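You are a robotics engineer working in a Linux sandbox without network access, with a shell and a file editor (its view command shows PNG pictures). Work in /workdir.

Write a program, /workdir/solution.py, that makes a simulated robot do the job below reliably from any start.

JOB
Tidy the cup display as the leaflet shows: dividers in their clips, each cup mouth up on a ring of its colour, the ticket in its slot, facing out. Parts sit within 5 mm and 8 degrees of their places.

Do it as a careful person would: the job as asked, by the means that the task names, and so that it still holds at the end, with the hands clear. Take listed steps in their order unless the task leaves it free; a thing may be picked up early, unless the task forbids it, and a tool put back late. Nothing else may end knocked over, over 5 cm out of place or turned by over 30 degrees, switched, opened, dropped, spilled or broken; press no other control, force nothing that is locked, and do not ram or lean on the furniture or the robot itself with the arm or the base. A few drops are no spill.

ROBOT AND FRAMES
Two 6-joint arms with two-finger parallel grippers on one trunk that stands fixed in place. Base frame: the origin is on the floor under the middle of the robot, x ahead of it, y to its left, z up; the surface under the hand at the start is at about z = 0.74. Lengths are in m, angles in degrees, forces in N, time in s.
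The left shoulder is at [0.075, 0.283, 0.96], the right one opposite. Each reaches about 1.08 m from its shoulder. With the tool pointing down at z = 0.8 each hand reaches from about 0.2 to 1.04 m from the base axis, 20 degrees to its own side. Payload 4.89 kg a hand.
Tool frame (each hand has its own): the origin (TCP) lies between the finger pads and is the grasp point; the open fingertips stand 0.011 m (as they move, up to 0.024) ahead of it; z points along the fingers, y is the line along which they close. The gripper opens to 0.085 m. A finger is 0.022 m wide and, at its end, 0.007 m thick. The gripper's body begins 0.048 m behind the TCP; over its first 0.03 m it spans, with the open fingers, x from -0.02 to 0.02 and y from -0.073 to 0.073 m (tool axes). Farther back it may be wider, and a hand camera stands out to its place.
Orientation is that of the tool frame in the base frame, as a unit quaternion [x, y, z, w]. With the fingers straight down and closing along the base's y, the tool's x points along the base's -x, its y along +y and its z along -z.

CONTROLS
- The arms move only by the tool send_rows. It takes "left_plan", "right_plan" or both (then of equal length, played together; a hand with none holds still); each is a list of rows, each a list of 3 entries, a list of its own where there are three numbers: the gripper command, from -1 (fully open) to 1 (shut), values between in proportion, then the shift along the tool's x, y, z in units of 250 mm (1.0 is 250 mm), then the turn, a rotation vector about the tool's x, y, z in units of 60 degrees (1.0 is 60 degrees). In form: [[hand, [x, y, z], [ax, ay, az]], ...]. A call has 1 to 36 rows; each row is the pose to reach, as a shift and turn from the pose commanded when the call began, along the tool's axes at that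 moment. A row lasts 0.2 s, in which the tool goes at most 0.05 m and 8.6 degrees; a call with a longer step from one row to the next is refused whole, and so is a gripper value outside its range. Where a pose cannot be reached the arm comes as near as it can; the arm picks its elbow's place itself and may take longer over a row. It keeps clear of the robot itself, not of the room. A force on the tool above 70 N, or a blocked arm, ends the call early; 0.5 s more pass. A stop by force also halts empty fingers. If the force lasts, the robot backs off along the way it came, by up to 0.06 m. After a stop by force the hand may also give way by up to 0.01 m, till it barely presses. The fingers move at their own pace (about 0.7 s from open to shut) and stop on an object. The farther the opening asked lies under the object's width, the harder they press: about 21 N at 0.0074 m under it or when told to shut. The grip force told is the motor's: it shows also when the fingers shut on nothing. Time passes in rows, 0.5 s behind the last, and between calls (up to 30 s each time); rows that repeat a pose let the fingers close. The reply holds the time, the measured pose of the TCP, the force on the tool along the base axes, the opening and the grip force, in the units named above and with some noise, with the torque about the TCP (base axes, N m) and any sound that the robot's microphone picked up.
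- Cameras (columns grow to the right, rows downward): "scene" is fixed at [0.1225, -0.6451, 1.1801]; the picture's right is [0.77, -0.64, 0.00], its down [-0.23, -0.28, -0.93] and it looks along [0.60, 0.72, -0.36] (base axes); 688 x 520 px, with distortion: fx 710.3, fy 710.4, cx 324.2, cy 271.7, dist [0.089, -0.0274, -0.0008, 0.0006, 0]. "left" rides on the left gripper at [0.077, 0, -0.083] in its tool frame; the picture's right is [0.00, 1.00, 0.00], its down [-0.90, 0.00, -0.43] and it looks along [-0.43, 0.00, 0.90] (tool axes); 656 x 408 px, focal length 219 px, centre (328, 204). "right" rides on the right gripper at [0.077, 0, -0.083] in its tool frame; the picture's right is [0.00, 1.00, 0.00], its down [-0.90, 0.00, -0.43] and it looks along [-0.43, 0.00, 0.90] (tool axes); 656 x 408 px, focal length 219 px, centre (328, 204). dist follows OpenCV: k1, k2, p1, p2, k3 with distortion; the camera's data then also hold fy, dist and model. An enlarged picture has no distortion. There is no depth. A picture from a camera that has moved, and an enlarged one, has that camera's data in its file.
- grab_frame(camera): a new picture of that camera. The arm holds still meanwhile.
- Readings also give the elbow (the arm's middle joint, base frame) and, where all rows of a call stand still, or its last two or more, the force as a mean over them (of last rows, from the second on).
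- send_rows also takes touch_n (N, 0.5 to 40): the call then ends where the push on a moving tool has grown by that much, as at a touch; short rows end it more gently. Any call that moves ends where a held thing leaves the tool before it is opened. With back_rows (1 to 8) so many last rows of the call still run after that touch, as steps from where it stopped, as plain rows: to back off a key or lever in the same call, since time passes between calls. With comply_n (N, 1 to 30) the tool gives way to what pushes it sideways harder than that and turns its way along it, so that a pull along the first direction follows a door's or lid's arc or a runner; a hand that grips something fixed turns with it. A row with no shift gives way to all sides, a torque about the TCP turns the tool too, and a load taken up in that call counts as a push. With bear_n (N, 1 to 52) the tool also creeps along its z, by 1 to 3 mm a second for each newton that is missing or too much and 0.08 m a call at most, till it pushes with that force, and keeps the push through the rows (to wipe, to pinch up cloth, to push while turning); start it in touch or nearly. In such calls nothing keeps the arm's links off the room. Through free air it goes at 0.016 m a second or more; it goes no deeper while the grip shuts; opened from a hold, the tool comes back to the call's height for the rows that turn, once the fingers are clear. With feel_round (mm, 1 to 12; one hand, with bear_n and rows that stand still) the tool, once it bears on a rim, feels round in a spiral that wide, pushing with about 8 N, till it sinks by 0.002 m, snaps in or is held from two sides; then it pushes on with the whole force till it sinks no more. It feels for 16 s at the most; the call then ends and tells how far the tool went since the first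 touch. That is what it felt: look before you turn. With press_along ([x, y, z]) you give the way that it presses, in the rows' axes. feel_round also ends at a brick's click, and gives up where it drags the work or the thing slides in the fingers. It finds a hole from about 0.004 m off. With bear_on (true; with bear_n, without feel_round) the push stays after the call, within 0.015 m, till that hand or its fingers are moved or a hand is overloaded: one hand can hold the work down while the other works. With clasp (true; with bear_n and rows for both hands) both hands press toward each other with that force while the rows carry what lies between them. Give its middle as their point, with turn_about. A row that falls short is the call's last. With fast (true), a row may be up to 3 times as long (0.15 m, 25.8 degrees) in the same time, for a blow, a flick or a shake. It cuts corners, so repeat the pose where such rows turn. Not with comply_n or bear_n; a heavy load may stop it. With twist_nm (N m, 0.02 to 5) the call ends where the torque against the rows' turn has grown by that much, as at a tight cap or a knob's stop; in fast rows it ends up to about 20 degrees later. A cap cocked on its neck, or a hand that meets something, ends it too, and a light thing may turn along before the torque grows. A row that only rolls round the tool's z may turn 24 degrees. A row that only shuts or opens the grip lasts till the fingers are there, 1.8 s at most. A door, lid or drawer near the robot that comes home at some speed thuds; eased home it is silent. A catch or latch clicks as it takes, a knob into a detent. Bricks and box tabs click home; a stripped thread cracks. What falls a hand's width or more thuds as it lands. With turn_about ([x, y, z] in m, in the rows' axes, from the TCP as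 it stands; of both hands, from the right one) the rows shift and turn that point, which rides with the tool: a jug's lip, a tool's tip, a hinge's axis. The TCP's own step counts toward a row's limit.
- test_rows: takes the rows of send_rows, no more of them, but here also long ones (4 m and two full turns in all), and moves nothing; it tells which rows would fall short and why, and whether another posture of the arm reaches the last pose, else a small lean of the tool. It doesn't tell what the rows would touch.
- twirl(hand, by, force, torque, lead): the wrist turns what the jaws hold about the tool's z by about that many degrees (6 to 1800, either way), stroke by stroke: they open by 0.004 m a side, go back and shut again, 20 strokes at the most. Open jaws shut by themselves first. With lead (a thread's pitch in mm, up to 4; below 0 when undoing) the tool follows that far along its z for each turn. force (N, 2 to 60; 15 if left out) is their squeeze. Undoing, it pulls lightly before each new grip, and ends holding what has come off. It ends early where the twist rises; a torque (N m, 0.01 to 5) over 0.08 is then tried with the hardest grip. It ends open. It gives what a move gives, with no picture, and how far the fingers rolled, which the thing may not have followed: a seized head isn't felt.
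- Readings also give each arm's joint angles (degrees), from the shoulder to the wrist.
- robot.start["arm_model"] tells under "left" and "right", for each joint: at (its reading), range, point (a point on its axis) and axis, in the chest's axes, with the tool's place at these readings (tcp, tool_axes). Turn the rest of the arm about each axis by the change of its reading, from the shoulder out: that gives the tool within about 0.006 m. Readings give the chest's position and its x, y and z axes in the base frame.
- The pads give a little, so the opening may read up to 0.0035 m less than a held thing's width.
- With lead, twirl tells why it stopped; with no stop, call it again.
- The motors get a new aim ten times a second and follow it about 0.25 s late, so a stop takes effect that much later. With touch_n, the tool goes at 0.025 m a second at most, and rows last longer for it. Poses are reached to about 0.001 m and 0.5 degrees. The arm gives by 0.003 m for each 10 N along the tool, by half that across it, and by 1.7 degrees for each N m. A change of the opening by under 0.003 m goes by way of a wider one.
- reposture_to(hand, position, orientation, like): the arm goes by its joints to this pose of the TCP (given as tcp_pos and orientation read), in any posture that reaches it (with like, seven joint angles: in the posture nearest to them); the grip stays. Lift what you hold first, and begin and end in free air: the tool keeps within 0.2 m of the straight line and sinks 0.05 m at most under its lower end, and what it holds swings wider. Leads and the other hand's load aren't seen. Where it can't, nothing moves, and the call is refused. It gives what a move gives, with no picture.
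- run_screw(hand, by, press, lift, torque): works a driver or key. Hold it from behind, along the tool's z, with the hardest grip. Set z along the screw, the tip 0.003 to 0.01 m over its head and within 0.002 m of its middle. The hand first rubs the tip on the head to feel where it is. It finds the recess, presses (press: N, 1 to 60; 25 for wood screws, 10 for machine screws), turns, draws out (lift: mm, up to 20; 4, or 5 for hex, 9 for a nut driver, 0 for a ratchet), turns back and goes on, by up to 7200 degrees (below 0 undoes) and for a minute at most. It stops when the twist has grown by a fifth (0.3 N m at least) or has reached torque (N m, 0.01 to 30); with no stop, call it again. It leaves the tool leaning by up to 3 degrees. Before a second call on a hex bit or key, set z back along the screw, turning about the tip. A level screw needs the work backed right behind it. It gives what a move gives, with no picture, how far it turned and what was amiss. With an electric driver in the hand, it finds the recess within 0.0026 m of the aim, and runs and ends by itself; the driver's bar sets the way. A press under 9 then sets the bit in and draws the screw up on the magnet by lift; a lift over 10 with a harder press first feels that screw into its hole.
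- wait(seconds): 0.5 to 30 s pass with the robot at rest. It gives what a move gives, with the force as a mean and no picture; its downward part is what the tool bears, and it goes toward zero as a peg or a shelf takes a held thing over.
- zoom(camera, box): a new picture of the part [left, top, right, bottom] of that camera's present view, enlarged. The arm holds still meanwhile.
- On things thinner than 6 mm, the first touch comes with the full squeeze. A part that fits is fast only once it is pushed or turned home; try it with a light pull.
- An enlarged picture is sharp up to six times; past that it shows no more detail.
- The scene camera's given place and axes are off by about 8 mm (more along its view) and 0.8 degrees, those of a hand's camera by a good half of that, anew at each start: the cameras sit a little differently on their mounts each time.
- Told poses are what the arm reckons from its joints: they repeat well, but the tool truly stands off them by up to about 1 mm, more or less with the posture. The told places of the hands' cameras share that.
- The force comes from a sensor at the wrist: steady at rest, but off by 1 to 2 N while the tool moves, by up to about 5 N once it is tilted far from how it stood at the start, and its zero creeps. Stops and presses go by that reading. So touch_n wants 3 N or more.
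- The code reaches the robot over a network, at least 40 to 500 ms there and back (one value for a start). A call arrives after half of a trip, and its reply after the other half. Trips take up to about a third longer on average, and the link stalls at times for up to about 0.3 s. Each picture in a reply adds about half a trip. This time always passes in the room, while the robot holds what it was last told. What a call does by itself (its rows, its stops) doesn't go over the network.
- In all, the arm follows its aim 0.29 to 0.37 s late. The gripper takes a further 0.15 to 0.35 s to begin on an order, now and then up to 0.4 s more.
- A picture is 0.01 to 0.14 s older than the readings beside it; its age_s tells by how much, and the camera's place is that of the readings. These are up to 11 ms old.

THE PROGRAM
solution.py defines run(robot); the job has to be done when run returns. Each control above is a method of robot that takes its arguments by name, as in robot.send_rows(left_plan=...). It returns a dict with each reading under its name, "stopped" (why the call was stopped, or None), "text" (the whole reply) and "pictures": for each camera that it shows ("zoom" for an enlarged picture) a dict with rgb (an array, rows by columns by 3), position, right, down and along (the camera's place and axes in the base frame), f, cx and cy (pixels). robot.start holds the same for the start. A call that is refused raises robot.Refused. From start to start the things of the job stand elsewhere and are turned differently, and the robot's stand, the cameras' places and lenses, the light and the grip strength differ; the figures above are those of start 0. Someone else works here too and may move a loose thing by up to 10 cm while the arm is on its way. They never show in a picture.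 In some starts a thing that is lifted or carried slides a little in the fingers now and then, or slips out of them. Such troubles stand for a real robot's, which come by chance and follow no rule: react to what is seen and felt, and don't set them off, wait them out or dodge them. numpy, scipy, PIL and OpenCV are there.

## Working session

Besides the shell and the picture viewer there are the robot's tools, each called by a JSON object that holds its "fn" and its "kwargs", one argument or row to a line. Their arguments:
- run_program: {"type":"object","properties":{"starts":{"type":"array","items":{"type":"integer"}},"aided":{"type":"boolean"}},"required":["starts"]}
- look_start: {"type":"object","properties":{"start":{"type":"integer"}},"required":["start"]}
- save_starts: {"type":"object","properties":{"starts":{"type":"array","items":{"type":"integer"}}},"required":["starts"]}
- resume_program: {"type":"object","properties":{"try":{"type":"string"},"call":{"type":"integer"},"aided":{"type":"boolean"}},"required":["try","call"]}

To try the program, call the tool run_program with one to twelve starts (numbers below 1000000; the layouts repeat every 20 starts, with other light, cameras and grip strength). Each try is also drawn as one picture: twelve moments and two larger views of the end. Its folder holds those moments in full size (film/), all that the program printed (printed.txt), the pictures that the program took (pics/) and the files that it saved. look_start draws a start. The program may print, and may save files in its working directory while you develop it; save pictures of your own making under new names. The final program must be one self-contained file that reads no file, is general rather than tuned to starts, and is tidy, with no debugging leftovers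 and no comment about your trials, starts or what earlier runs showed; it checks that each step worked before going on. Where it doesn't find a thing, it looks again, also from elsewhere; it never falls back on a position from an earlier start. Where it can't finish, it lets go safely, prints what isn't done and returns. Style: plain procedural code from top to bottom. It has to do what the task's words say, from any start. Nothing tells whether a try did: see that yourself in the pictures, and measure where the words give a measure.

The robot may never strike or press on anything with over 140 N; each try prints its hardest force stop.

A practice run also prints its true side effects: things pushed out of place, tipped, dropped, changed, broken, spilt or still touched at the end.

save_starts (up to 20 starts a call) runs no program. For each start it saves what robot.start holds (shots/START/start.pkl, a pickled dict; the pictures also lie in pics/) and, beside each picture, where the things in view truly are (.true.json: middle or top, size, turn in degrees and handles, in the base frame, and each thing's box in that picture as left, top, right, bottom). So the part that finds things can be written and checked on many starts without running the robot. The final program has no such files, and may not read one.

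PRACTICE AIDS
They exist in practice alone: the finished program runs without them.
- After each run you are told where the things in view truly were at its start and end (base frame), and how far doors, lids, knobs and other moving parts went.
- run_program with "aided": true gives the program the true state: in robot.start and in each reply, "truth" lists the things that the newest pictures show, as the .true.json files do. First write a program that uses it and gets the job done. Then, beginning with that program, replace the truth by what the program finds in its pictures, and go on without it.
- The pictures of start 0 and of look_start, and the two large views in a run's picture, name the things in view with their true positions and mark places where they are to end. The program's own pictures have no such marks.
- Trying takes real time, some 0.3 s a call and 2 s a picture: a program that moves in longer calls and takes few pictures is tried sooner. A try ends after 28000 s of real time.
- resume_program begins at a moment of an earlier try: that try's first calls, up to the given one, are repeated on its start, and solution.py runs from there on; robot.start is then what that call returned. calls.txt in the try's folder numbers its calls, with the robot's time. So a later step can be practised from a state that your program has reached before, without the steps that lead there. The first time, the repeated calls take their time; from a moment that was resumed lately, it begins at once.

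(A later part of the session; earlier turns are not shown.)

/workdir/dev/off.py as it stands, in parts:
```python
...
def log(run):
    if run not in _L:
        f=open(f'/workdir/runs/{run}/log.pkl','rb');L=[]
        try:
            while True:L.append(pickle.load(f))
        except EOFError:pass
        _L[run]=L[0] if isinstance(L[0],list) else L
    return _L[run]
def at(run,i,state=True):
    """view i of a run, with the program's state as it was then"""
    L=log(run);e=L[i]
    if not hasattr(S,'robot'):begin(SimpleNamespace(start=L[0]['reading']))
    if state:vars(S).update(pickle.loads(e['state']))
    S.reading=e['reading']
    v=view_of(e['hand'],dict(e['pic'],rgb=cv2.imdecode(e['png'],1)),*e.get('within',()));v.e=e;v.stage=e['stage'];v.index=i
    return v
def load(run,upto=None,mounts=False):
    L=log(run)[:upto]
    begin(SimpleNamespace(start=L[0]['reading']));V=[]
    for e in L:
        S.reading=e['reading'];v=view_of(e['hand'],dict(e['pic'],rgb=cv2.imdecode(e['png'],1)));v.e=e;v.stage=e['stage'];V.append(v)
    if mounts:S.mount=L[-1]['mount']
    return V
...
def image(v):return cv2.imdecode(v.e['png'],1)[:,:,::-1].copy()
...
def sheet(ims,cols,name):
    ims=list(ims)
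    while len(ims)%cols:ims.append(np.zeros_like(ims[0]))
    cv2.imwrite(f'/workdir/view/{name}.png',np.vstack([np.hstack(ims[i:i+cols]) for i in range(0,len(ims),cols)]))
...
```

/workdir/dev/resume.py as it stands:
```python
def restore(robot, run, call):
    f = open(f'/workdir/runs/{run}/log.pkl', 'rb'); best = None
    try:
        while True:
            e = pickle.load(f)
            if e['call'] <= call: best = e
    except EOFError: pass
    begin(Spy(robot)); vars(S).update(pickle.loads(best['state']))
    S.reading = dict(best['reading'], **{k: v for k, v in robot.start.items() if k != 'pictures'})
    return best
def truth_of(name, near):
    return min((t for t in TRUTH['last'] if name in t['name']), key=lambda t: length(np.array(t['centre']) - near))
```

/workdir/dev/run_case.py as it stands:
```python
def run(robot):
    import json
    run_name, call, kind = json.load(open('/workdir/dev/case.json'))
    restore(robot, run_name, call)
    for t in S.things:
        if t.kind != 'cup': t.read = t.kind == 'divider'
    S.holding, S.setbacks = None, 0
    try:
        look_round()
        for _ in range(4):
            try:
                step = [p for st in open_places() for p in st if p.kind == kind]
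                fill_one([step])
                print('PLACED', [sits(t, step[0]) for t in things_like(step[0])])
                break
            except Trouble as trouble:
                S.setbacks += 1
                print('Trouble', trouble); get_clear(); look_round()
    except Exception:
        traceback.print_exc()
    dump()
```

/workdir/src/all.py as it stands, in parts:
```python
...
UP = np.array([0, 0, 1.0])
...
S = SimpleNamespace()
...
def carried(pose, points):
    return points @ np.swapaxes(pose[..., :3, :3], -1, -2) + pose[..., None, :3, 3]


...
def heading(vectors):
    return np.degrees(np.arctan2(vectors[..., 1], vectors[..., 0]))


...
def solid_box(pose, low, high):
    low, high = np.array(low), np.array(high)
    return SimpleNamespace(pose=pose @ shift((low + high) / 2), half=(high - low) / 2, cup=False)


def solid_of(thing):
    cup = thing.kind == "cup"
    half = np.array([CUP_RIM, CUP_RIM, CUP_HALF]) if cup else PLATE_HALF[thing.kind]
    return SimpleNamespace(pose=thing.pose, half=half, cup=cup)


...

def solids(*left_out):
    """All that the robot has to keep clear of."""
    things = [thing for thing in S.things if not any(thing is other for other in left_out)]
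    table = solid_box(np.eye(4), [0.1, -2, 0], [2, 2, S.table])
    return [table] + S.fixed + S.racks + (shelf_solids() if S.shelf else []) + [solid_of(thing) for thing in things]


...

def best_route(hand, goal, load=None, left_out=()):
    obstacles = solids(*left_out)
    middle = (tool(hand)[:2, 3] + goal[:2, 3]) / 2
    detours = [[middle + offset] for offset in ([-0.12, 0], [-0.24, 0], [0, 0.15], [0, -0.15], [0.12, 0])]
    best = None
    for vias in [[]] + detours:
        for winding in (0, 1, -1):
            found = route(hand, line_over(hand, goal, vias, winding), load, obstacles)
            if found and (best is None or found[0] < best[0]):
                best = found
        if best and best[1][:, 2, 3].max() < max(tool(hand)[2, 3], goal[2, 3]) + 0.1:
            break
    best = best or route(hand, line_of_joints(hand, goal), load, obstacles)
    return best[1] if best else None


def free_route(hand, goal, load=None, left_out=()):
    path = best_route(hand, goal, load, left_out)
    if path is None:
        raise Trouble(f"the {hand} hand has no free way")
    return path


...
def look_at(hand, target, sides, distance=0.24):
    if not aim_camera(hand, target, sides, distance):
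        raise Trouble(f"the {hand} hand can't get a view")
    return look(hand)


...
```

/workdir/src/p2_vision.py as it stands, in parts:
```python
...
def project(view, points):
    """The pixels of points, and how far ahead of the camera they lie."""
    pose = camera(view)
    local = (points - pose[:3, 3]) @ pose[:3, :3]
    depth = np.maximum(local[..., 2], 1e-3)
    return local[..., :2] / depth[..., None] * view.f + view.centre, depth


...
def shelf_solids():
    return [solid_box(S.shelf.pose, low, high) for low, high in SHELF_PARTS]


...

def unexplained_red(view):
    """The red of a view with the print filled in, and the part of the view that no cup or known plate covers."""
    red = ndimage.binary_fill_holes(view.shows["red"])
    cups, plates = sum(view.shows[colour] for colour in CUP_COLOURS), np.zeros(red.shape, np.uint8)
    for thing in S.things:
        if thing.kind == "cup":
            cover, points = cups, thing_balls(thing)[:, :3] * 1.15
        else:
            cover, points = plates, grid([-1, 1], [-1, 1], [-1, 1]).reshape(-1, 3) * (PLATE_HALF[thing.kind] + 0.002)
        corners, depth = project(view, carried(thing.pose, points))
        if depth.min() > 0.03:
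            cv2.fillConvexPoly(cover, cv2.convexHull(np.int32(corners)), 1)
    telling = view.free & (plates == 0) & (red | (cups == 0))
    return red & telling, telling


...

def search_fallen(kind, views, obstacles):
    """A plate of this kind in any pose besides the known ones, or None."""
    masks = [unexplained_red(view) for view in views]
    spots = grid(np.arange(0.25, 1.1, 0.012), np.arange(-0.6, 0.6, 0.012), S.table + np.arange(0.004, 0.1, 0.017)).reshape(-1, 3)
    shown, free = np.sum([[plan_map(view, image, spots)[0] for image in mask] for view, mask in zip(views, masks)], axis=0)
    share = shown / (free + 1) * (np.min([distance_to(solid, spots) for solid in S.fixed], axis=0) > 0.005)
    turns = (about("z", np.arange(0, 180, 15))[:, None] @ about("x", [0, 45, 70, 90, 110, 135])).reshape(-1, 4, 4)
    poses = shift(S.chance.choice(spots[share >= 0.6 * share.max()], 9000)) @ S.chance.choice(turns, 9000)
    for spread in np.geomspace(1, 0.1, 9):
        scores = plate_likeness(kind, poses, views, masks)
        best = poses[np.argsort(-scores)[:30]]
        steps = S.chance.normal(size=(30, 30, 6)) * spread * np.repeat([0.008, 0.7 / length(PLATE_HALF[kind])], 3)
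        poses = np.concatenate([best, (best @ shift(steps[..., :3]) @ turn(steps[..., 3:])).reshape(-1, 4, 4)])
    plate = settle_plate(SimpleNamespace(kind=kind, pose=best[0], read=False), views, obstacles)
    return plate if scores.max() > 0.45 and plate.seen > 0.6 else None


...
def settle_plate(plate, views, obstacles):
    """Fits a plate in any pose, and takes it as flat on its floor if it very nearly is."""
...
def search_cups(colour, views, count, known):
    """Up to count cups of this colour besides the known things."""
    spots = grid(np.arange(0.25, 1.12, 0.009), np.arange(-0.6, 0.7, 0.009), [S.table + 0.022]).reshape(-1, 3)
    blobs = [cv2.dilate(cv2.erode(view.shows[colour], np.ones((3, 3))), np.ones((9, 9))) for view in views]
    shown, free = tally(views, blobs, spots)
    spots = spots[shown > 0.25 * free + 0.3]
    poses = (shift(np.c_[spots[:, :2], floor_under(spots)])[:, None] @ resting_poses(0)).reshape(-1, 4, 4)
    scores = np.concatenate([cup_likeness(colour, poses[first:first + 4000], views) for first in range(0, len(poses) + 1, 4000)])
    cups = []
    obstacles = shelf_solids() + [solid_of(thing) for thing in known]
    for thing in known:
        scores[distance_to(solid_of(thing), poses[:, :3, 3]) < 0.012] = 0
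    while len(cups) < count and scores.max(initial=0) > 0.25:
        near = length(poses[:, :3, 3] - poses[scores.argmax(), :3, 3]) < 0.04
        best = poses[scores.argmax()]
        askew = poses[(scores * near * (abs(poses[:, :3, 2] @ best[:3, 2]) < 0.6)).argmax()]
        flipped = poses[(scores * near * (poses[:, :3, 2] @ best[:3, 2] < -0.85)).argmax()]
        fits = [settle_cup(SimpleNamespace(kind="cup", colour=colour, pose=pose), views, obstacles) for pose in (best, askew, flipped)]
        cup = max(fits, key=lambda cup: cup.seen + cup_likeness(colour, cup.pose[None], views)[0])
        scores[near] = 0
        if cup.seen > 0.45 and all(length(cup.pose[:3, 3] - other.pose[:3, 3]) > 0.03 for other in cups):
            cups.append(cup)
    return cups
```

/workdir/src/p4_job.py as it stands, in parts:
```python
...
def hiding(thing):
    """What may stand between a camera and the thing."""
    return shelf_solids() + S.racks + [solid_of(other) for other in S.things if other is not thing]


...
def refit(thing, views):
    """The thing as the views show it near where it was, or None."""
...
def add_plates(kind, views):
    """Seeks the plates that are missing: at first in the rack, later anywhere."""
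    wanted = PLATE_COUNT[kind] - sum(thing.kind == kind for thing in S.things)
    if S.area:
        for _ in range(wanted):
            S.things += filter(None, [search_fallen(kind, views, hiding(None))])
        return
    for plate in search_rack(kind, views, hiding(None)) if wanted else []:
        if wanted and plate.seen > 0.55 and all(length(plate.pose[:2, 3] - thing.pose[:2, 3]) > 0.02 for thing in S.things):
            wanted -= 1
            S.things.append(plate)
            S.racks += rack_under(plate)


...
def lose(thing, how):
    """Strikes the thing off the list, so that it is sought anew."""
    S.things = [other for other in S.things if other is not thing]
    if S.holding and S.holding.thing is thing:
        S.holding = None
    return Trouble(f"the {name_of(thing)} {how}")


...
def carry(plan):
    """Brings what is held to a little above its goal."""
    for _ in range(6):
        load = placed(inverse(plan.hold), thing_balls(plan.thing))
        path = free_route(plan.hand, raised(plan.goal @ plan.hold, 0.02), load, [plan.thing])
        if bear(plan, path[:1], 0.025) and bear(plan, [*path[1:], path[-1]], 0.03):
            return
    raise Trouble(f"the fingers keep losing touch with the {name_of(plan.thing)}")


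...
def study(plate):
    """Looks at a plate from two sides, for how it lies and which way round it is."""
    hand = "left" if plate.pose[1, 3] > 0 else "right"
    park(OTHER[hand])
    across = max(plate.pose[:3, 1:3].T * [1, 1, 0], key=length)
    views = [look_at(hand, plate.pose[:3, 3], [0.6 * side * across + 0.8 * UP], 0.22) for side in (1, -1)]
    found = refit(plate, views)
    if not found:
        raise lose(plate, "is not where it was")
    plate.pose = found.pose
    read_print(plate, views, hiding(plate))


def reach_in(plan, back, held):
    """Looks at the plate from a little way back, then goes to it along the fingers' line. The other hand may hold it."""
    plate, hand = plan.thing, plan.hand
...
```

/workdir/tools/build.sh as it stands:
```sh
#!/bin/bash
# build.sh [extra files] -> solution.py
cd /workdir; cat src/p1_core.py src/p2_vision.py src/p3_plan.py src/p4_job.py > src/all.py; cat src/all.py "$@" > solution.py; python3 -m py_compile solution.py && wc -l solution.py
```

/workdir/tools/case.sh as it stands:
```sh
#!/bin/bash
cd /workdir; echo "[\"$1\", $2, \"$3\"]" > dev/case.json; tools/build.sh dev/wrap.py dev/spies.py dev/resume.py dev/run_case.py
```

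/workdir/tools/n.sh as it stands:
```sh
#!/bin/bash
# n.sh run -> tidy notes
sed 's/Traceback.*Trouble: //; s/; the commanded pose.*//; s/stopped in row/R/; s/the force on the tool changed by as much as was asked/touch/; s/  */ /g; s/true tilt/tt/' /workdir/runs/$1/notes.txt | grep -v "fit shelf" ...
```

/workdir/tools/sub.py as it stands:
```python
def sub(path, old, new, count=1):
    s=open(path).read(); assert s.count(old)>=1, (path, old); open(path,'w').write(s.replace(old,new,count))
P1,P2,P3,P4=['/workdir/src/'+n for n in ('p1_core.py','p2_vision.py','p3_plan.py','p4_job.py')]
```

```bash
cd /workdir && cat > /tmp/e.py <<'EOF'
import sys; sys.path.insert(0,'/workdir/tools')
from sub import *
sub(P2,'''def unexplained_red(view):''','''def unexplained_red(view, known):''')
sub(P2,'''    for thing in S.things:
        if thing.kind == "cup":
            cover, points''','''    for thing in known:
        if thing.kind == "cup":
            cover, points''')
sub(P2,'''def search_fallen(kind, views, obstacles):
    """A plate of this kind in any pose besides the known ones, or None."""
    masks = [unexplained_red(view) for view in views]''','''def search_fallen(kind, views, known):
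    """A plate of this kind in any pose besides the known things, or None."""
    masks = [unexplained_red(view, known) for view in views]''')
sub(P2,'''    plate = settle_plate(SimpleNamespace(kind=kind, pose=best[0], read=False), views, obstacles)
''','''    obstacles = shelf_solids() + S.racks + [solid_of(thing) for thing in known]
    plate = settle_plate(SimpleNamespace(kind=kind, pose=best[0], read=False), views, obstacles)
''')
sub(P4,'search_fallen(kind, views, hiding(None))','search_fallen(kind, views, S.things)')
sub(P4,'''    """Looks at a plate from two sides, for how it lies and which way round it is."""''','''    """Looks at a plate from two sides, for how it lies and which way round it is. A poor fit is sought anew."""''')
sub(P4,'''    found = refit(plate, views)
    if not found:
        raise lose(plate, "is not where it was")
    plate.pose = found.pose
    read_print''','''    found = refit(plate, views)
    if not found or found.seen < 0.8:
        views.append(look_at(hand, plate.pose[:3, 3], [UP], 0.22))
        fits = [refit(plate, views), search_fallen(plate.kind, views, all_but(plate))]
        found = max(filter(None, fits), key=lambda found: found.seen, default=None)
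    if not found:
        raise lose(plate, "is not where it was")
    plate.pose, plate.read = found.pose, found.read
    read_print''')
sub(P4,'''    return shelf_solids() + S.racks + [solid_of(other) for other in S.things if other is not thing]''','''    return shelf_solids() + S.racks + [solid_of(other) for other in all_but(thing)]''')
sub(P4,'''    S.things = [other for other in S.things if other is not thing]
''','''    S.things = all_but(thing)
''')
sub(P3,'''def solids(*left_out):
    """All that the robot has to keep clear of."""
    things = [thing for thing in S.things if not any(thing is other for other in left_out)]
    table = solid_box(np.eye(4), [0.1, -2, 0], [2, 2, S.table])
    return [table] + S.fixed + S.racks + (shelf_solids() if S.shelf else []) + [solid_of(thing) for thing in things]
''','''def all_but(thing):
    return [other for other in S.things if other is not thing]


def solids(left_out=None):
    """All that the robot has to keep clear of, the table first."""
    table = solid_box(np.eye(4), [0.1, -2, 0], [2, 2, S.table])
    return [table] + S.fixed + S.racks + (shelf_solids() if S.shelf else []) + [solid_of(thing) for thing in all_but(left_out)]
''')
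sub(P3,'''def best_route(hand, goal, load=None, left_out=()):
    obstacles = solids(*left_out)''','''def best_route(hand, goal, load=None, left_out=None):
    obstacles = solids(left_out)''')
sub(P3,'def free_route(hand, goal, load=None, left_out=()):','def free_route(hand, goal, load=None, left_out=None):')
sub(P4,'load, [plan.thing])','load, plan.thing)',2)
EOF
python3 /tmp/e.py && grep -n "\[plan.thing\]" src/p*.py dev/*.py; tools/case.sh 032_start119 653 ticket; sed -n 648,660p runs/032_start119/calls.txt | cut -c1-150
```

```text
dev/run_drop.py:4:    path = free_route(plan.hand, raised(plan.goal @ plan.hold, 0.02), load, [plan.thing])
2054 solution.py
648 1139.2 s send_rows
649 1140.3 s send_rows
650 1144.3 s send_rows
651 1145.9 s send_rows
652 1147.4 s send_rows
653 1148.4 s send_rows
654 1149.8 s send_rows
655 1150.9 s send_rows
656 1156.7 s send_rows
657 1161.1 s send_rows
658 1161.2 s grab_frame
659 1164.3 s send_rows
660 1164.4 s grab_frame
```

```bash
cd /workdir && tools/case.sh 032_start119 658 ticket
```

```text
2054 solution.py
```

{"fn": "resume_program", "kwargs": {
  "try": "032_start119",
  "call": 658,
  "aided": true
}}

```text
start 119: the program ran to its end; ended at 1915 s after 367 calls; force stops 0; side effects: none; picture: runs/033_start119/film.png
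truly, at the start (base frame, m): cup display shelf middle [0.605, 0.022, 0.766], turned 93.0 degrees; shelf divider middle [0.665, -0.25, 0.791], turned 0.0 degrees; shelf divider middle [0.665, -0.295, 0.791], turned 0.0 degrees; cup price ticket middle [0.645, -0.34, 0.767], turned -180.0 degrees; blue paper cup middle [0.545, 0.26, 0.765], turned -65.0 degrees; orange paper cup middle [0.541, 0.373, 0.771], turned 101.0 degrees; green paper cup middle [0.656, 0.212, 0.771], turned -45.0 degrees; blue paper cup middle [0.652, 0.341, 0.765], turned -173.0 degrees; orange paper cup middle [0.748, 0.229, 0.765], turned 7.0 degrees; green paper cup middle [0.843, 0.311, 0.765], turned -107.0 degrees; green paper cup middle [0.564, -0.184, 0.765], turned -90.0 degrees; blue paper cup middle [0.664, -0.163, 0.771], turned -25.0 degrees; orange paper cup middle [0.758, -0.17, 0.765], turned 80.0 degrees; figure cassette middle [0.74, -0.54, 0.796], turned -90.0 degrees; name plate middle [0.555, -0.51, 0.764], turned -90.0 degrees; top rail middle [0.645, -0.54, 0.758], turned -90.0 degrees
truly, at the end (base frame, m): cup display shelf middle [0.596, 0.024, 0.766], turned 91.0 degrees; shelf divider middle [0.59, -0.086, 0.797], turned 2.0 degrees; shelf divider middle [0.584, 0.133, 0.797], turned 1.0 degrees; cup price ticket middle [0.719, 0.03, 0.761], turned 92.0 degrees; blue paper cup middle [0.586, 0.091, 0.783], turned -109.0 degrees; orange paper cup middle [0.507, 0.022, 0.784], turned 76.0 degrees; green paper cup middle [0.512, -0.044, 0.783], turned -69.0 degrees; blue paper cup middle [0.652, 0.096, 0.783], turned -105.0 degrees; orange paper cup middle [0.563, 0.03, 0.783], turned -37.0 degrees; green paper cup middle [0.569, -0.041, 0.783], turned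 -137.0 degrees; green paper cup middle [0.626, -0.041, 0.783], turned -53.0 degrees; blue paper cup middle [0.518, 0.088, 0.783], turned 3.0 degrees; orange paper cup middle [0.62, 0.037, 0.783], turned 8.0 degrees; figure cassette middle [0.74, -0.54, 0.796], turned -90.0 degrees; top rail middle [0.645, -0.54, 0.758], turned -90.0 degrees; name plate middle [0.555, -0.51, 0.764], turned -90.0 degrees
Trouble the fingers don't get at the ticket
Trouble the ticket does not go in
Trouble the shelf is not where it was
Trouble the shelf is not where it was
```

```bash
cd /workdir; tools/n.sh 033_start119 260 | cut -c1-260 | head -120
```

```text
[c21 v9 t1199] STOCK True 12 [('divider', [0.591, 0.132, 0.797], 1), ('green cup', [0.599, -0.043, 0.784], 0), ('green cup', [0.533, -0.046, 0.784], 0), ('orange cup', [0.532, 0.021, 0.784], 0), ('blue cup', [0.594, 0.091, 0.784], 0), ('divider', [0.601, -0.08
[c25 v11 t1212] fit ticket seen 0.81/97 moved [ 4.7 0.7 -6.9] 25.4
[c25 v11 t1212] read False
[c25 v11 t1212] == PICKUP ticket left slant 0 open 0.0105 shut 0 [-19. 0. 27.] toollean 45 score -11.2 prop None at [694.3 -39.6 792.8] tilt 38.1 | err [-11.7 -3.6 3.8] tt 0 yaw 107.0
[c28 v12 t1224] fit ticket seen 0.95/42 moved [-0. 0. -0.] 0.0
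[c30 v12 t1225] !! R 1 (left hand): touch
[c30 v12 t1227] TROUBLE the fingers don't get at the ticket | 
[c54 v22 t1278] STOCK True 12 [('divider', [0.591, 0.132, 0.797], 1), ('green cup', [0.596, -0.043, 0.784], 0), ('green cup', [0.532, -0.046, 0.784], 0), ('orange cup', [0.531, 0.021, 0.784], 0), ('blue cup', [0.593, 0.091, 0.784], 0), ('divider', [0.6, -0.086
[c58 v24 t1289] fit ticket seen 1.00/59 moved [ 1.1 1.7 -0.7] 5.1
[c58 v24 t1289] read False
[c58 v24 t1289] == PICKUP ticket right slant 35 open 0.0207 shut 0 [-22. 0. 33.] toollean 22 score -13.5 prop None at [694.5 -33.8 763.8] tilt 57.3 | err [ 0.5 0.2 -0.2] tt 59 yaw 93.0
[c60 v25 t1294] fit ticket seen 0.78/40 moved [-0.1 0. -0. ] 0.0
[c62 v25 t1297] reached right [-0.3 0.6 0.5] [-0.1 -0.3 0.9] at [694.4 -33.8 763.7] tilt 57.3 | err [ 0.4 0.2 -0.3] tt 59 yaw 93.0
[c72 v25 t1308] lifted 0.0039 26.9 [-0.4 -0.1 0.9]
[c77 v27 t1319] fit ticket seen 1.00/92 moved [-0.9 -1. 2.3] 0.7
[c77 v27 t1319] fit ticket seen 1.00/93 moved [-5.3 0.4 -0.8] 8.6
[c77 v27 t1319] fit ticket seen 1.00/92 moved [ 4. -2. 4.8] 7.4
[c77 v27 t1319] fit ticket seen 1.00/93 moved [-9.2 1.9 -4.4] 16.5
[c77 v27 t1319] fit ticket seen 1.00/91 moved [ 9.1 -2.8 6.7] 15.4
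[c77 v27 t1319] read False
[c84 v29 t1337] fit ticket seen 0.98/87 moved [ 0.3 -0.3 0. ] 0.4
[c84 v29 t1337] fit ticket seen 0.97/95 moved [ 4.3 0.8 -3. ] 7.9
[c84 v29 t1337] fit ticket seen 0.98/86 moved [-4.1 -1.3 2.5] 8.1
[c84 v29 t1337] fit ticket seen 0.97/87 moved [ 7.9 2.4 -6.5] 15.9
[c84 v29 t1337] fit ticket seen 1.00/92 moved [-9. -2.1 4.3] 16.0
[c84 v29 t1337] read True
[c85 v29 t1341] studied hold [21.2 0.2 30.3] lean 1 at [ 460.6 119.5 1040.1] tilt 22.5 | err [ 0.6 -0.5 0.1] tt 22 yaw -180.0
[c90 v31 t1352] fit ticket seen 0.97/80 moved [ 0. -0.3 -1.2] 0.9
[c90 v31 t1352] held (True,) 0.0039 27.2 at [717.4 27.9 836.6] tilt 1.0 | err [-0.6 -0.1 -0.4] tt 0 yaw 92.0
[c93 v33 t1354] fit ticket seen 1.00/53 moved [-0. 0.5 0.5] 1.1
[c93 v33 t1354] held (True,) 0.0039 26.9 at [717.7 28.9 795.2] tilt 1.1 | err [-0.3 -0.1 0.2] tt 1 yaw 92.0
[c95 v33 t1355] !! R 1 (right hand): touch
[c98 v35 t1358] fit ticket seen 1.00/55 moved [-0. 0.1 -0.5] 0.0
[c98 v35 t1358] held (True,) 0.0039 27.5 at [718.1 28.6 794.3] tilt 0.2 | err [ 0.1 -0.4 -0.7] tt 0 yaw 92.0
[c100 v35 t1360] !! R 1 (right hand): touch
[c103 v37 t1362] fit ticket seen 0.98/56 moved [ 0. -0.2 0.2] 0.2
[c103 v37 t1362] held (True,) 0.0039 26.9 at [718.4 28.8 795.3] tilt 0.3 | err [-0.6 -0.2 -0.7] tt 0 yaw 92.0
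[c105 v37 t1364] !! R 1 (right hand): touch
[c108 v39 t1366] fit ticket seen 0.98/55 moved [ 0. -0.2 0.3] 0.0
[c108 v39 t1366] held (True,) 0.0039 27.6 at [718.1 27.5 795. ] tilt 0.2 | err [ 0.1 -0.5 -0. ] tt 0 yaw 92.0
[c110 v39 t1368] !! R 1 (right hand): touch
[c113 v41 t1371] fit ticket seen 0.98/51 moved [-0. 0.5 0.9] 0.2
[c113 v41 t1371] held (True,) 0.0039 27.2 at [718.3 29.8 795.6] tilt 0.3 | err [ 0.3 -0.2 -0.4] tt 0 yaw 92.0
[c116 v43 t1372] fit ticket seen 1.00/54 moved [-0. 0. -0.7] 0.7
[c116 v43 t1372] held (True,) 0.0039 27.3 at [718.7 27.1 794.6] tilt 0.8 | err [-0.3 0.1 -0.4] tt 1 yaw 92.0
[c118 v43 t1374] !! R 1 (right hand): touch
[c121 v45 t1377] fit ticket seen 1.00/55 moved [ 0. -0.3 -0.2] 0.1
[c121 v45 t1377] held (True,) 0.0039 27.4 at [719.7 26.4 795.8] tilt 0.2 | err [-0.3 -0.6 -0.2] tt 1 yaw 92.0
[c124 v47 t1378] fit ticket seen 1.00/52 moved [ 0. -0.2 -0.4] 1.0
[c124 v47 t1378] held (True,) 0.0039 27.1 at [717.4 30.9 795.1] tilt 1.2 | err [-0.6 -0.1 -0.9] tt 1 yaw 92.0
[c126 v47 t1380] !! R 1 (right hand): touch
[c129 v49 t1383] fit ticket seen 0.98/53 moved [-0. 0. -0.1] 0.7
[c129 v49 t1383] held (True,) 0.0039 26.8 at [718.7 31.8 795.5] tilt 0.8 | err [-0.3 -0.2 -0.5] tt 1 yaw 92.0
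[c132 v51 t1384] fit ticket seen 0.96/57 moved [-0. 0.3 0.5] 0.4
[c132 v51 t1384] held (True,) 0.0039 27.2 at [718.1 25.3 795.2] tilt 0.4 | err [ 0.1 -0.7 0.2] tt 0 yaw 92.0
[c134 v51 t1386] !! R 1 (right hand): touch
[c137 v53 t1389] fit ticket seen 1.00/56 moved [ 0. -0.1 -0.4] 0.7
[c137 v53 t1389] held (True,) 0.0039 27.0 at [719.3 24.6 795.3] tilt 0.5 | err [ 0.3 -0.4 -0.7] tt 0 yaw 92.0
[c140 v55 t1391] fit ticket seen 0.98/55 moved [-0. 0.1 0.4] 0.9
[c140 v55 t1391] held (True,) 0.0039 27.4 at [717.1 32.8 795.6] tilt 0.9 | err [ 0.1 -0.2 -0.4] tt 1 yaw 92.0
[c142 v55 t1392] !! R 1 (right hand): touch
[c143 v55 t1395] TROUBLE the ticket does not go in | 
[c144 v55 t1395] !! R 1 (right hand): touch
[c170 v65 t1454] STOCK False 11 [('divider', [0.589, 0.133, 0.797], 0), ('green cup', [0.575, -0.041, 0.784], 0), ('green cup', [0.518, -0.044, 0.784], 0), ('orange cup', [0.529, 0.022, 0.784], 0), ('blue cup', [0.591, 0.091, 0.784], 0), ('divider', [0.597, -0
[c192 v75 t1504] STOCK False 11 [('divider', [0.589, 0.133, 0.797], 0), ('green cup', [0.575, -0.041, 0.784], 0), ('green cup', [0.518, -0.045, 0.784], 0), ('orange cup', [0.529, 0.022, 0.784], 0), ('blue cup', [0.591, 0.091, 0.784], 0), ('divider', [0.597, -0
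[c197 v77 t1526] fit ticket seen 1.00/69 moved [-0.2 -0.1 -1.1] 2.7
[c197 v77 t1526] read True
[c197 v77 t1526] == PICKUP ticket left slant 50 open 0.03 shut 0 [ 29. 0. -35.] toollean 27 score -17.9 prop None at [687.7 29.8 764. ] tilt 121.5 | err [-0.3 -0.2 -0. ] tt 121 yaw 92.0
[c200 v78 t1534] fit ticket seen 1.00/39 moved [-0.1 -0. -0. ] 0.0
[c202 v78 t1537] reached left [-0.5 -0.4 -1.7] [-0.2 0. 4.6] at [687.6 29.8 763.9] tilt 121.5 | err [-0.4 -0.2 -0.1] tt 121 yaw 92.0
[c212 v78 t1549] lifted 0.0039 26.8 [-0.9 0.8 -0.5]
[c218 v80 t1564] fit ticket seen 0.99/92 moved [-2.4 2.7 4.2] 2.1
[c218 v80 t1564] fit ticket seen 0.99/92 moved [3.6 2. 2.3] 9.1
[c218 v80 t1564] fit ticket seen 0.99/92 moved [-8.7 3.2 5.2] 7.3
[c218 v80 t1564] fit ticket seen 0.99/92 moved [ 9.2 0.9 -0.3] 17.0
[c218 v80 t1564] fit ticket seen 0.43/99 moved [-5.5 -0.6 -2.4] 17.2
[c219 v80 t1568] studied hold [ 29.3 0.7 -29.2] lean 154 at [ 457.2 -116.5 1144.9] tilt 145.6 | err [ 0.2 1.5 -0.1] tt 146 yaw -169.0
[c225 v82 t1584] fit ticket seen 1.00/50 moved [0.9 3.2 1.6] 2.5
[c227 v82 t1588] reached right [-0.2 0.1 -0.2] [ 4.1 -1.1 0. ] at [ 580.3 123.6 1141.8] tilt 72.9 | err [1.3 2.6 1.8] tt 73 yaw -137.0
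[c228 v82 t1590] back_off left 0.0039 26.9 [ 2.7 2.6 -1.5] | other 0.0039 26.7 [ 5.1 -1.6 -0.2]
[c232 v82 t1599] handed right hold [ 0.1 0. 27.3] lean 0 0.0039 27.0 [ 4.3 -0.8 -0.3]
[c237 v84 t1611] fit ticket seen 1.00/69 moved [-0.2 3.9 -3.5] 1.5
[c237 v84 t1611] TROUBLE the shelf is not where it was | 
[c238 v84 t1611] !! R 2 (right hand): touch
[c264 v94 t1674] STOCK False 9 [('divider', [0.584, 0.134, 0.797], 0), ('green cup', [0.568, -0.041, 0.784], 0), ('green cup', [0.512, -0.044, 0.784], 0), ('orange cup', [0.507, 0.022, 0.784], 0), ('blue cup', [0.586, 0.091, 0.784], 0), ('divider', [0.59, -0.0
[c286 v104 t1724] STOCK False 9 [('divider', [0.584, 0.133, 0.797], 0), ('green cup', [0.569, -0.041, 0.784], 0), ('green cup', [0.512, -0.044, 0.784], 0), ('orange cup', [0.507, 0.022, 0.784], 0), ('blue cup', [0.586, 0.091, 0.784], 0), ('divider', [0.59, -0.
[c291 v106 t1745] fit ticket seen 1.00/86 moved [ 0.7 -1.1 0.8] 5.1
[c291 v106 t1745] read True
[c291 v106 t1745] == PICKUP ticket right slant 0 open 0.0105 shut 0 [22. 0. 27.] toollean 4 score -12.1 prop None at [720.6 32.7 760.9] tilt 3.8 | err [ 0.6 -0.3 -0.1] tt 0 yaw 93.0
[c295 v107 t1759] fit ticket seen 0.97/38 moved [-0. 0. 0.] 0.0
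[c297 v107 t1762] reached right [ 0.1 -0.1 -0.1] [-0.7 -0.4 -0.1] at [720.6 32.7 760.9] tilt 3.8 | err [ 0.6 -0.3 -0.1] tt 0 yaw 93.0
[c307 v107 t1774] lifted 0.0039 26.6 [-0.1 -0.5 -0.3]
[c312 v109 t1784] fit ticket seen 0.94/85 moved [-0.3 -0.4 0.3] 0.7
[c312 v109 t1784] fit ticket seen 0.92/92 moved [ 3.2 0.6 -2.9] 7.5
[c312 v109 t1784] fit ticket seen 0.92/92 moved [-4.4 -1.8 2.8] 8.6
[c312 v109 t1784] fit ticket seen 0.92/86 moved [ 6.3 2.1 -6.4] 15.4
[c312 v109 t1784] fit ticket seen 0.96/90 moved [-8.7 -2.4 4.9] 16.5
[c313 v109 t1789] studied hold [22.1 0.1 27. ] lean 1 at [ 459.6 116.6 1141.1] tilt 22.5 | err [-0.4 -0.4 0.1] tt 23 yaw -179.0
[c318 v111 t1802] fit ticket seen 1.00/57 moved [ 0. 0. -0.9] 0.7
[c318 v111 t1802] TROUBLE the shelf is not where it was | 
[c319 v111 t1802] !! R 2 (right hand): touch
[c345 v121 t1864] STOCK False 9 [('divider', [0.584, 0.133, 0.797], 0), ('green cup', [0.569, -0.041, 0.784], 0), ('green cup', [0.512, -0.044, 0.784], 0), ('orange cup', [0.507, 0.022, 0.784], 0), ('blue cup', [0.586, 0.091, 0.784], 0), ('divider', [0.59, -0.
[c367 v131 t1915] STOCK False 9 [('divider', [0.584, 0.133, 0.797], 0), ('green cup', [0.569, -0.041, 0.784], 0), ('green cup', [0.512, -0.044, 0.784], 0), ('orange cup', [0.507, 0.022, 0.784], 0), ('blue cup', [0.586, 0.091, 0.784], 0), ('divider', [0.591, -0
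```

View /workdir/runs/033_start119/film.png

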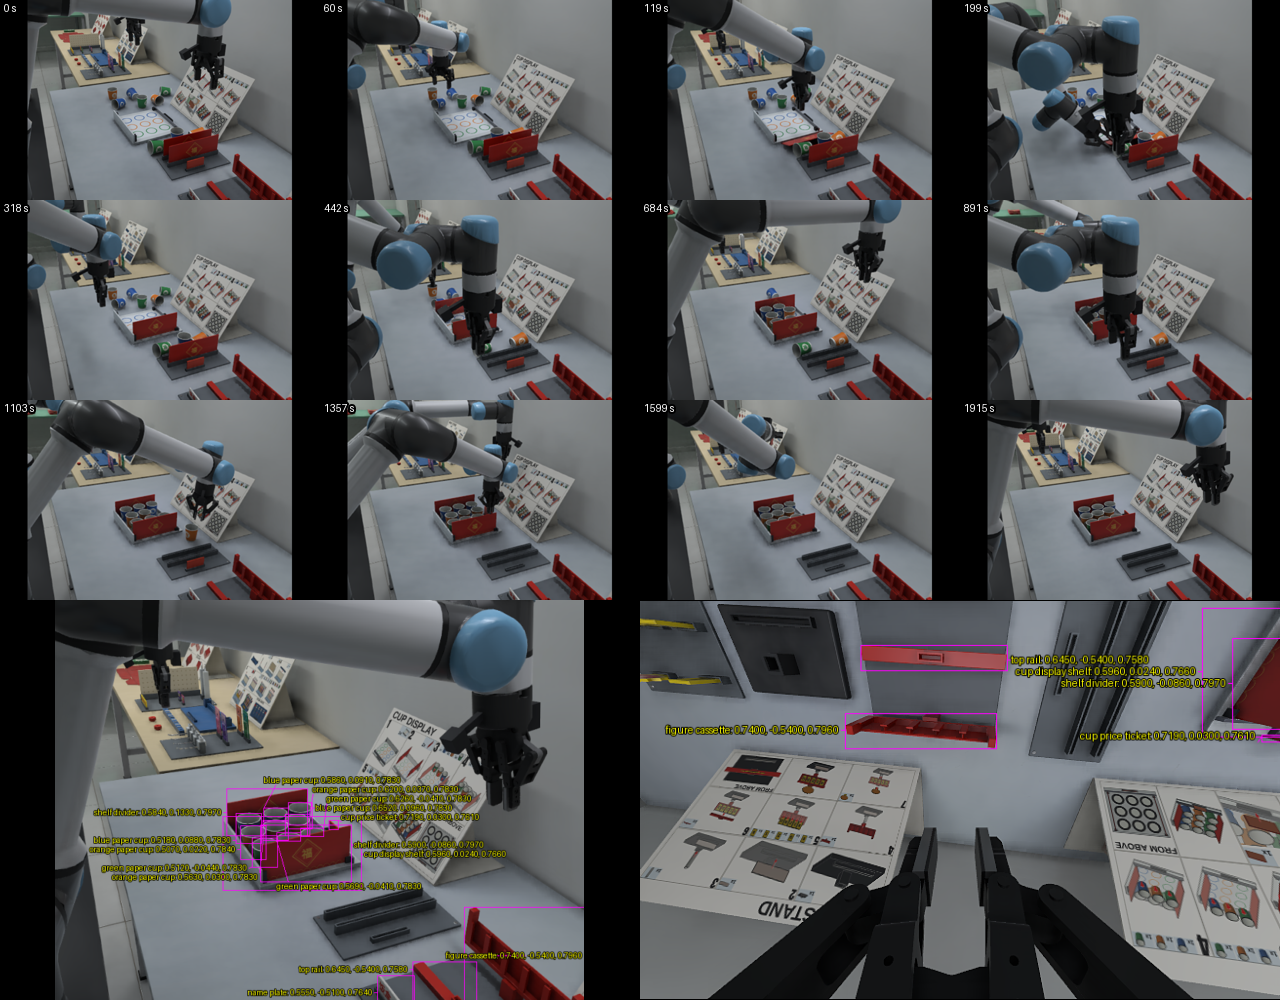

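```bash
cd /workdir/dev && sed -n 1,80p off.py; cat > t24.py <<'EOF'
from off import *
import pickle
f=open('/workdir/runs/033_start119/log.pkl','rb'); k=0; last=None
try:
    while True:
        e=pickle.load(f); T=e['truth']
        sh=[t for t in T if 'shelf' in t['name'] and 'display' in t['name']]
        tk=[t for t in T if 'ticket' in t['name']]
        cups=sorted([np.round(np.array(t['centre'][:2])*1000).astype(int).tolist() for t in T if 'paper cup' in t['name'] and t['centre'][0]>0.6])
        st=pickle.loads(e['state'])
        row=(sh and (sh[0]['centre'][:2],sh[0]['yaw']), tk and (tk[0]['centre'],tk[0]['tilt']), cups)
        if sh and row!=last: print(k,e['call'],e['stage'],row,np.round(st['shelf'].pose[:2,3],4),round(heading(st['shelf'].pose[:3,0]),1))
        if sh: last=row
        k+=1
        if k>70: break
except EOFError: pass
EOF
python3 t24.py | cut -c1-230
```

```text
import sys,pickle,json,time,glob
sys.path.insert(0,'/workdir/src')
import all as A
from all import *
np.set_printoptions(precision=3,suppress=True,linewidth=190)
_L={}
def log(run):
    if run not in _L:
        f=open(f'/workdir/runs/{run}/log.pkl','rb');L=[]
        try:
            while True:L.append(pickle.load(f))
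        except EOFError:pass
        _L[run]=L[0] if isinstance(L[0],list) else L
    return _L[run]
def at(run,i,state=True):
    """view i of a run, with the program's state as it was then"""
    L=log(run);e=L[i]
    if not hasattr(S,'robot'):begin(SimpleNamespace(start=L[0]['reading']))
    if state:vars(S).update(pickle.loads(e['state']))
    S.reading=e['reading']
    v=view_of(e['hand'],dict(e['pic'],rgb=cv2.imdecode(e['png'],1)),*e.get('within',()));v.e=e;v.stage=e['stage'];v.index=i
    return v
def load(run,upto=None,mounts=False):
    L=log(run)[:upto]
    begin(SimpleNamespace(start=L[0]['reading']));V=[]
    for e in L:
        S.reading=e['reading'];v=view_of(e['hand'],dict(e['pic'],rgb=cv2.imdecode(e['png'],1)));v.e=e;v.stage=e['stage'];V.append(v)
    if mounts:S.mount=L[-1]['mount']
    return V
def truths(V):
    return list({(t['name'],tuple(t['centre'])):t for v in V for t in v.e['truth'] or []}.values())
def calibrated(run):
    V=load(run);near=[v for v in V if v.stage=='shelf']
    S.shelf=next(s for s in map(search_shelf,near) if s);calibrate(near);face_shelf(near)
    return [v for v in V if v.stage]
def image(v):return cv2.imdecode(v.e['png'],1)[:,:,::-1].copy()
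def draw(v,things,solids=(),scale=1):
    im=cv2.resize(image(v),None,fx=scale,fy=scale,interpolation=cv2.INTER_CUBIC)
    for t in things:
        pts,pl,there=find_edges(v,t,0.0025,solids);ok=there&(abs(edge_misses(v,t.pose,pts,pl))<2)
        for uv,o in zip(project(v,carried(t.pose,pts))[0],ok):cv2.circle(im,tuple(((uv+.5)*scale).astype(int).tolist()),2,(0,255,255) if o else (255,0,255),-1)
    return im
def sheet(ims,cols,name):
    ims=list(ims)
    while len(ims)%cols:ims.append(np.zeros_like(ims[0]))
    cv2.imwrite(f'/workdir/view/{name}.png',np.vstack([np.hstack(ims[i:i+cols]) for i in range(0,len(ims),cols)]))
def label(im,text):
    im=im.copy();cv2.putText(im,str(text),(4,18),0,0.6,(0,0,255),2);return im
0 2 table_views (([0.605, 0.024], 93.0), ([0.706, -0.036, 0.789], 0), [[661, 93], [663, 27], [667, -40]]) [0.596 0.024] -177.5
13 35 table_views (([0.605, 0.024], 93.0), ([0.694, -0.034, 0.764], 59), [[654, -41], [661, 93], [663, 27]]) [0.596 0.024] -177.5
26 76 carry (([0.602, 0.024], 92.0), ([0.579, -0.121, 1.042], 22), [[633, -40], [659, 92], [660, 27]]) [0.596 0.024] -177.5
28 83 carry (([0.602, 0.024], 92.0), ([0.46, 0.12, 1.04], 22), [[633, -40], [659, 92], [660, 27]]) [0.596 0.024] -177.5
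30 89 see_held_plate (([0.602, 0.024], 92.0), ([0.718, 0.028, 0.837], 0), [[633, -40], [659, 92], [660, 27]]) [0.596 0.024] -177.5
32 92 see_held_plate (([0.602, 0.024], 92.0), ([0.718, 0.029, 0.795], 1), [[633, -40], [659, 92], [660, 27]]) [0.596 0.024] -177.5
34 97 see_held_plate (([0.602, 0.024], 92.0), ([0.718, 0.029, 0.795], 0), [[633, -40], [659, 92], [660, 27]]) [0.596 0.024] -177.5
36 102 see_held_plate (([0.602, 0.024], 92.0), ([0.719, 0.029, 0.796], 0), [[633, -40], [659, 92], [660, 27]]) [0.596 0.024] -177.5
38 107 see_held_plate (([0.602, 0.024], 92.0), ([0.718, 0.028, 0.795], 0), [[633, -40], [659, 92], [660, 27]]) [0.596 0.024] -177.5
40 112 see_held_plate (([0.602, 0.024], 92.0), ([0.718, 0.03, 0.795], 0), [[633, -40], [659, 92], [660, 27]]) [0.596 0.024] -177.5
41 113 see_held_plate (([0.602, 0.024], 92.0), ([0.718, 0.03, 0.796], 0), [[633, -40], [659, 92], [660, 27]]) [0.596 0.024] -177.5
42 115 see_held_plate (([0.602, 0.024], 92.0), ([0.719, 0.027, 0.795], 1), [[633, -40], [659, 92], [660, 27]]) [0.596 0.024] -177.5
44 120 see_held_plate (([0.602, 0.024], 92.0), ([0.72, 0.027, 0.796], 1), [[633, -40], [659, 92], [660, 27]]) [0.596 0.024] -177.5
46 123 see_held_plate (([0.602, 0.024], 92.0), ([0.718, 0.031, 0.796], 1), [[633, -40], [659, 92], [660, 27]]) [0.596 0.024] -177.5
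48 128 see_held_plate (([0.602, 0.024], 92.0), ([0.719, 0.032, 0.796], 1), [[633, -40], [659, 92], [660, 27]]) [0.596 0.024] -177.5
50 131 see_held_plate (([0.602, 0.024], 92.0), ([0.718, 0.026, 0.796], 0), [[633, -40], [659, 92], [660, 27]]) [0.596 0.024] -177.5
51 132 see_held_plate (([0.602, 0.024], 92.0), ([0.718, 0.026, 0.795], 0), [[633, -40], [659, 92], [660, 27]]) [0.596 0.024] -177.5
52 136 see_held_plate (([0.602, 0.024], 92.0), ([0.719, 0.025, 0.796], 0), [[633, -40], [659, 92], [660, 27]]) [0.596 0.024] -177.5
54 139 see_held_plate (([0.602, 0.024], 92.0), ([0.717, 0.033, 0.796], 1), [[633, -40], [659, 92], [660, 27]]) [0.596 0.024] -177.5
56 151 table_views (([0.602, 0.024], 92.0), ([0.688, 0.03, 0.764], 121), [[633, -40], [648, 27], [659, 92]]) [0.596 0.024] -177.5
```

```bash
cd /workdir/dev && cat > t25.py <<'EOF'
from off import *
ims=[]
for run,k in (('033_start119',31),('033_start119',33),('032_start100',-1),('032_start100',-2)):
    v=at(run,k); im=cv2.resize(image(v),None,fx=3,fy=3,interpolation=cv2.INTER_CUBIC)
    u,w=(project(v,carried(S.shelf.pose,np.array([[-0.08,0,0]]))[0])[0]*3).astype(int)
    ims.append(np.pad(im,((300,300),(400,400),(0,0)))[w+75:w+525,u+50:u+750])
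sheet(ims,2,'a')
EOF
python3 t25.py
```

```text
(no output)
```

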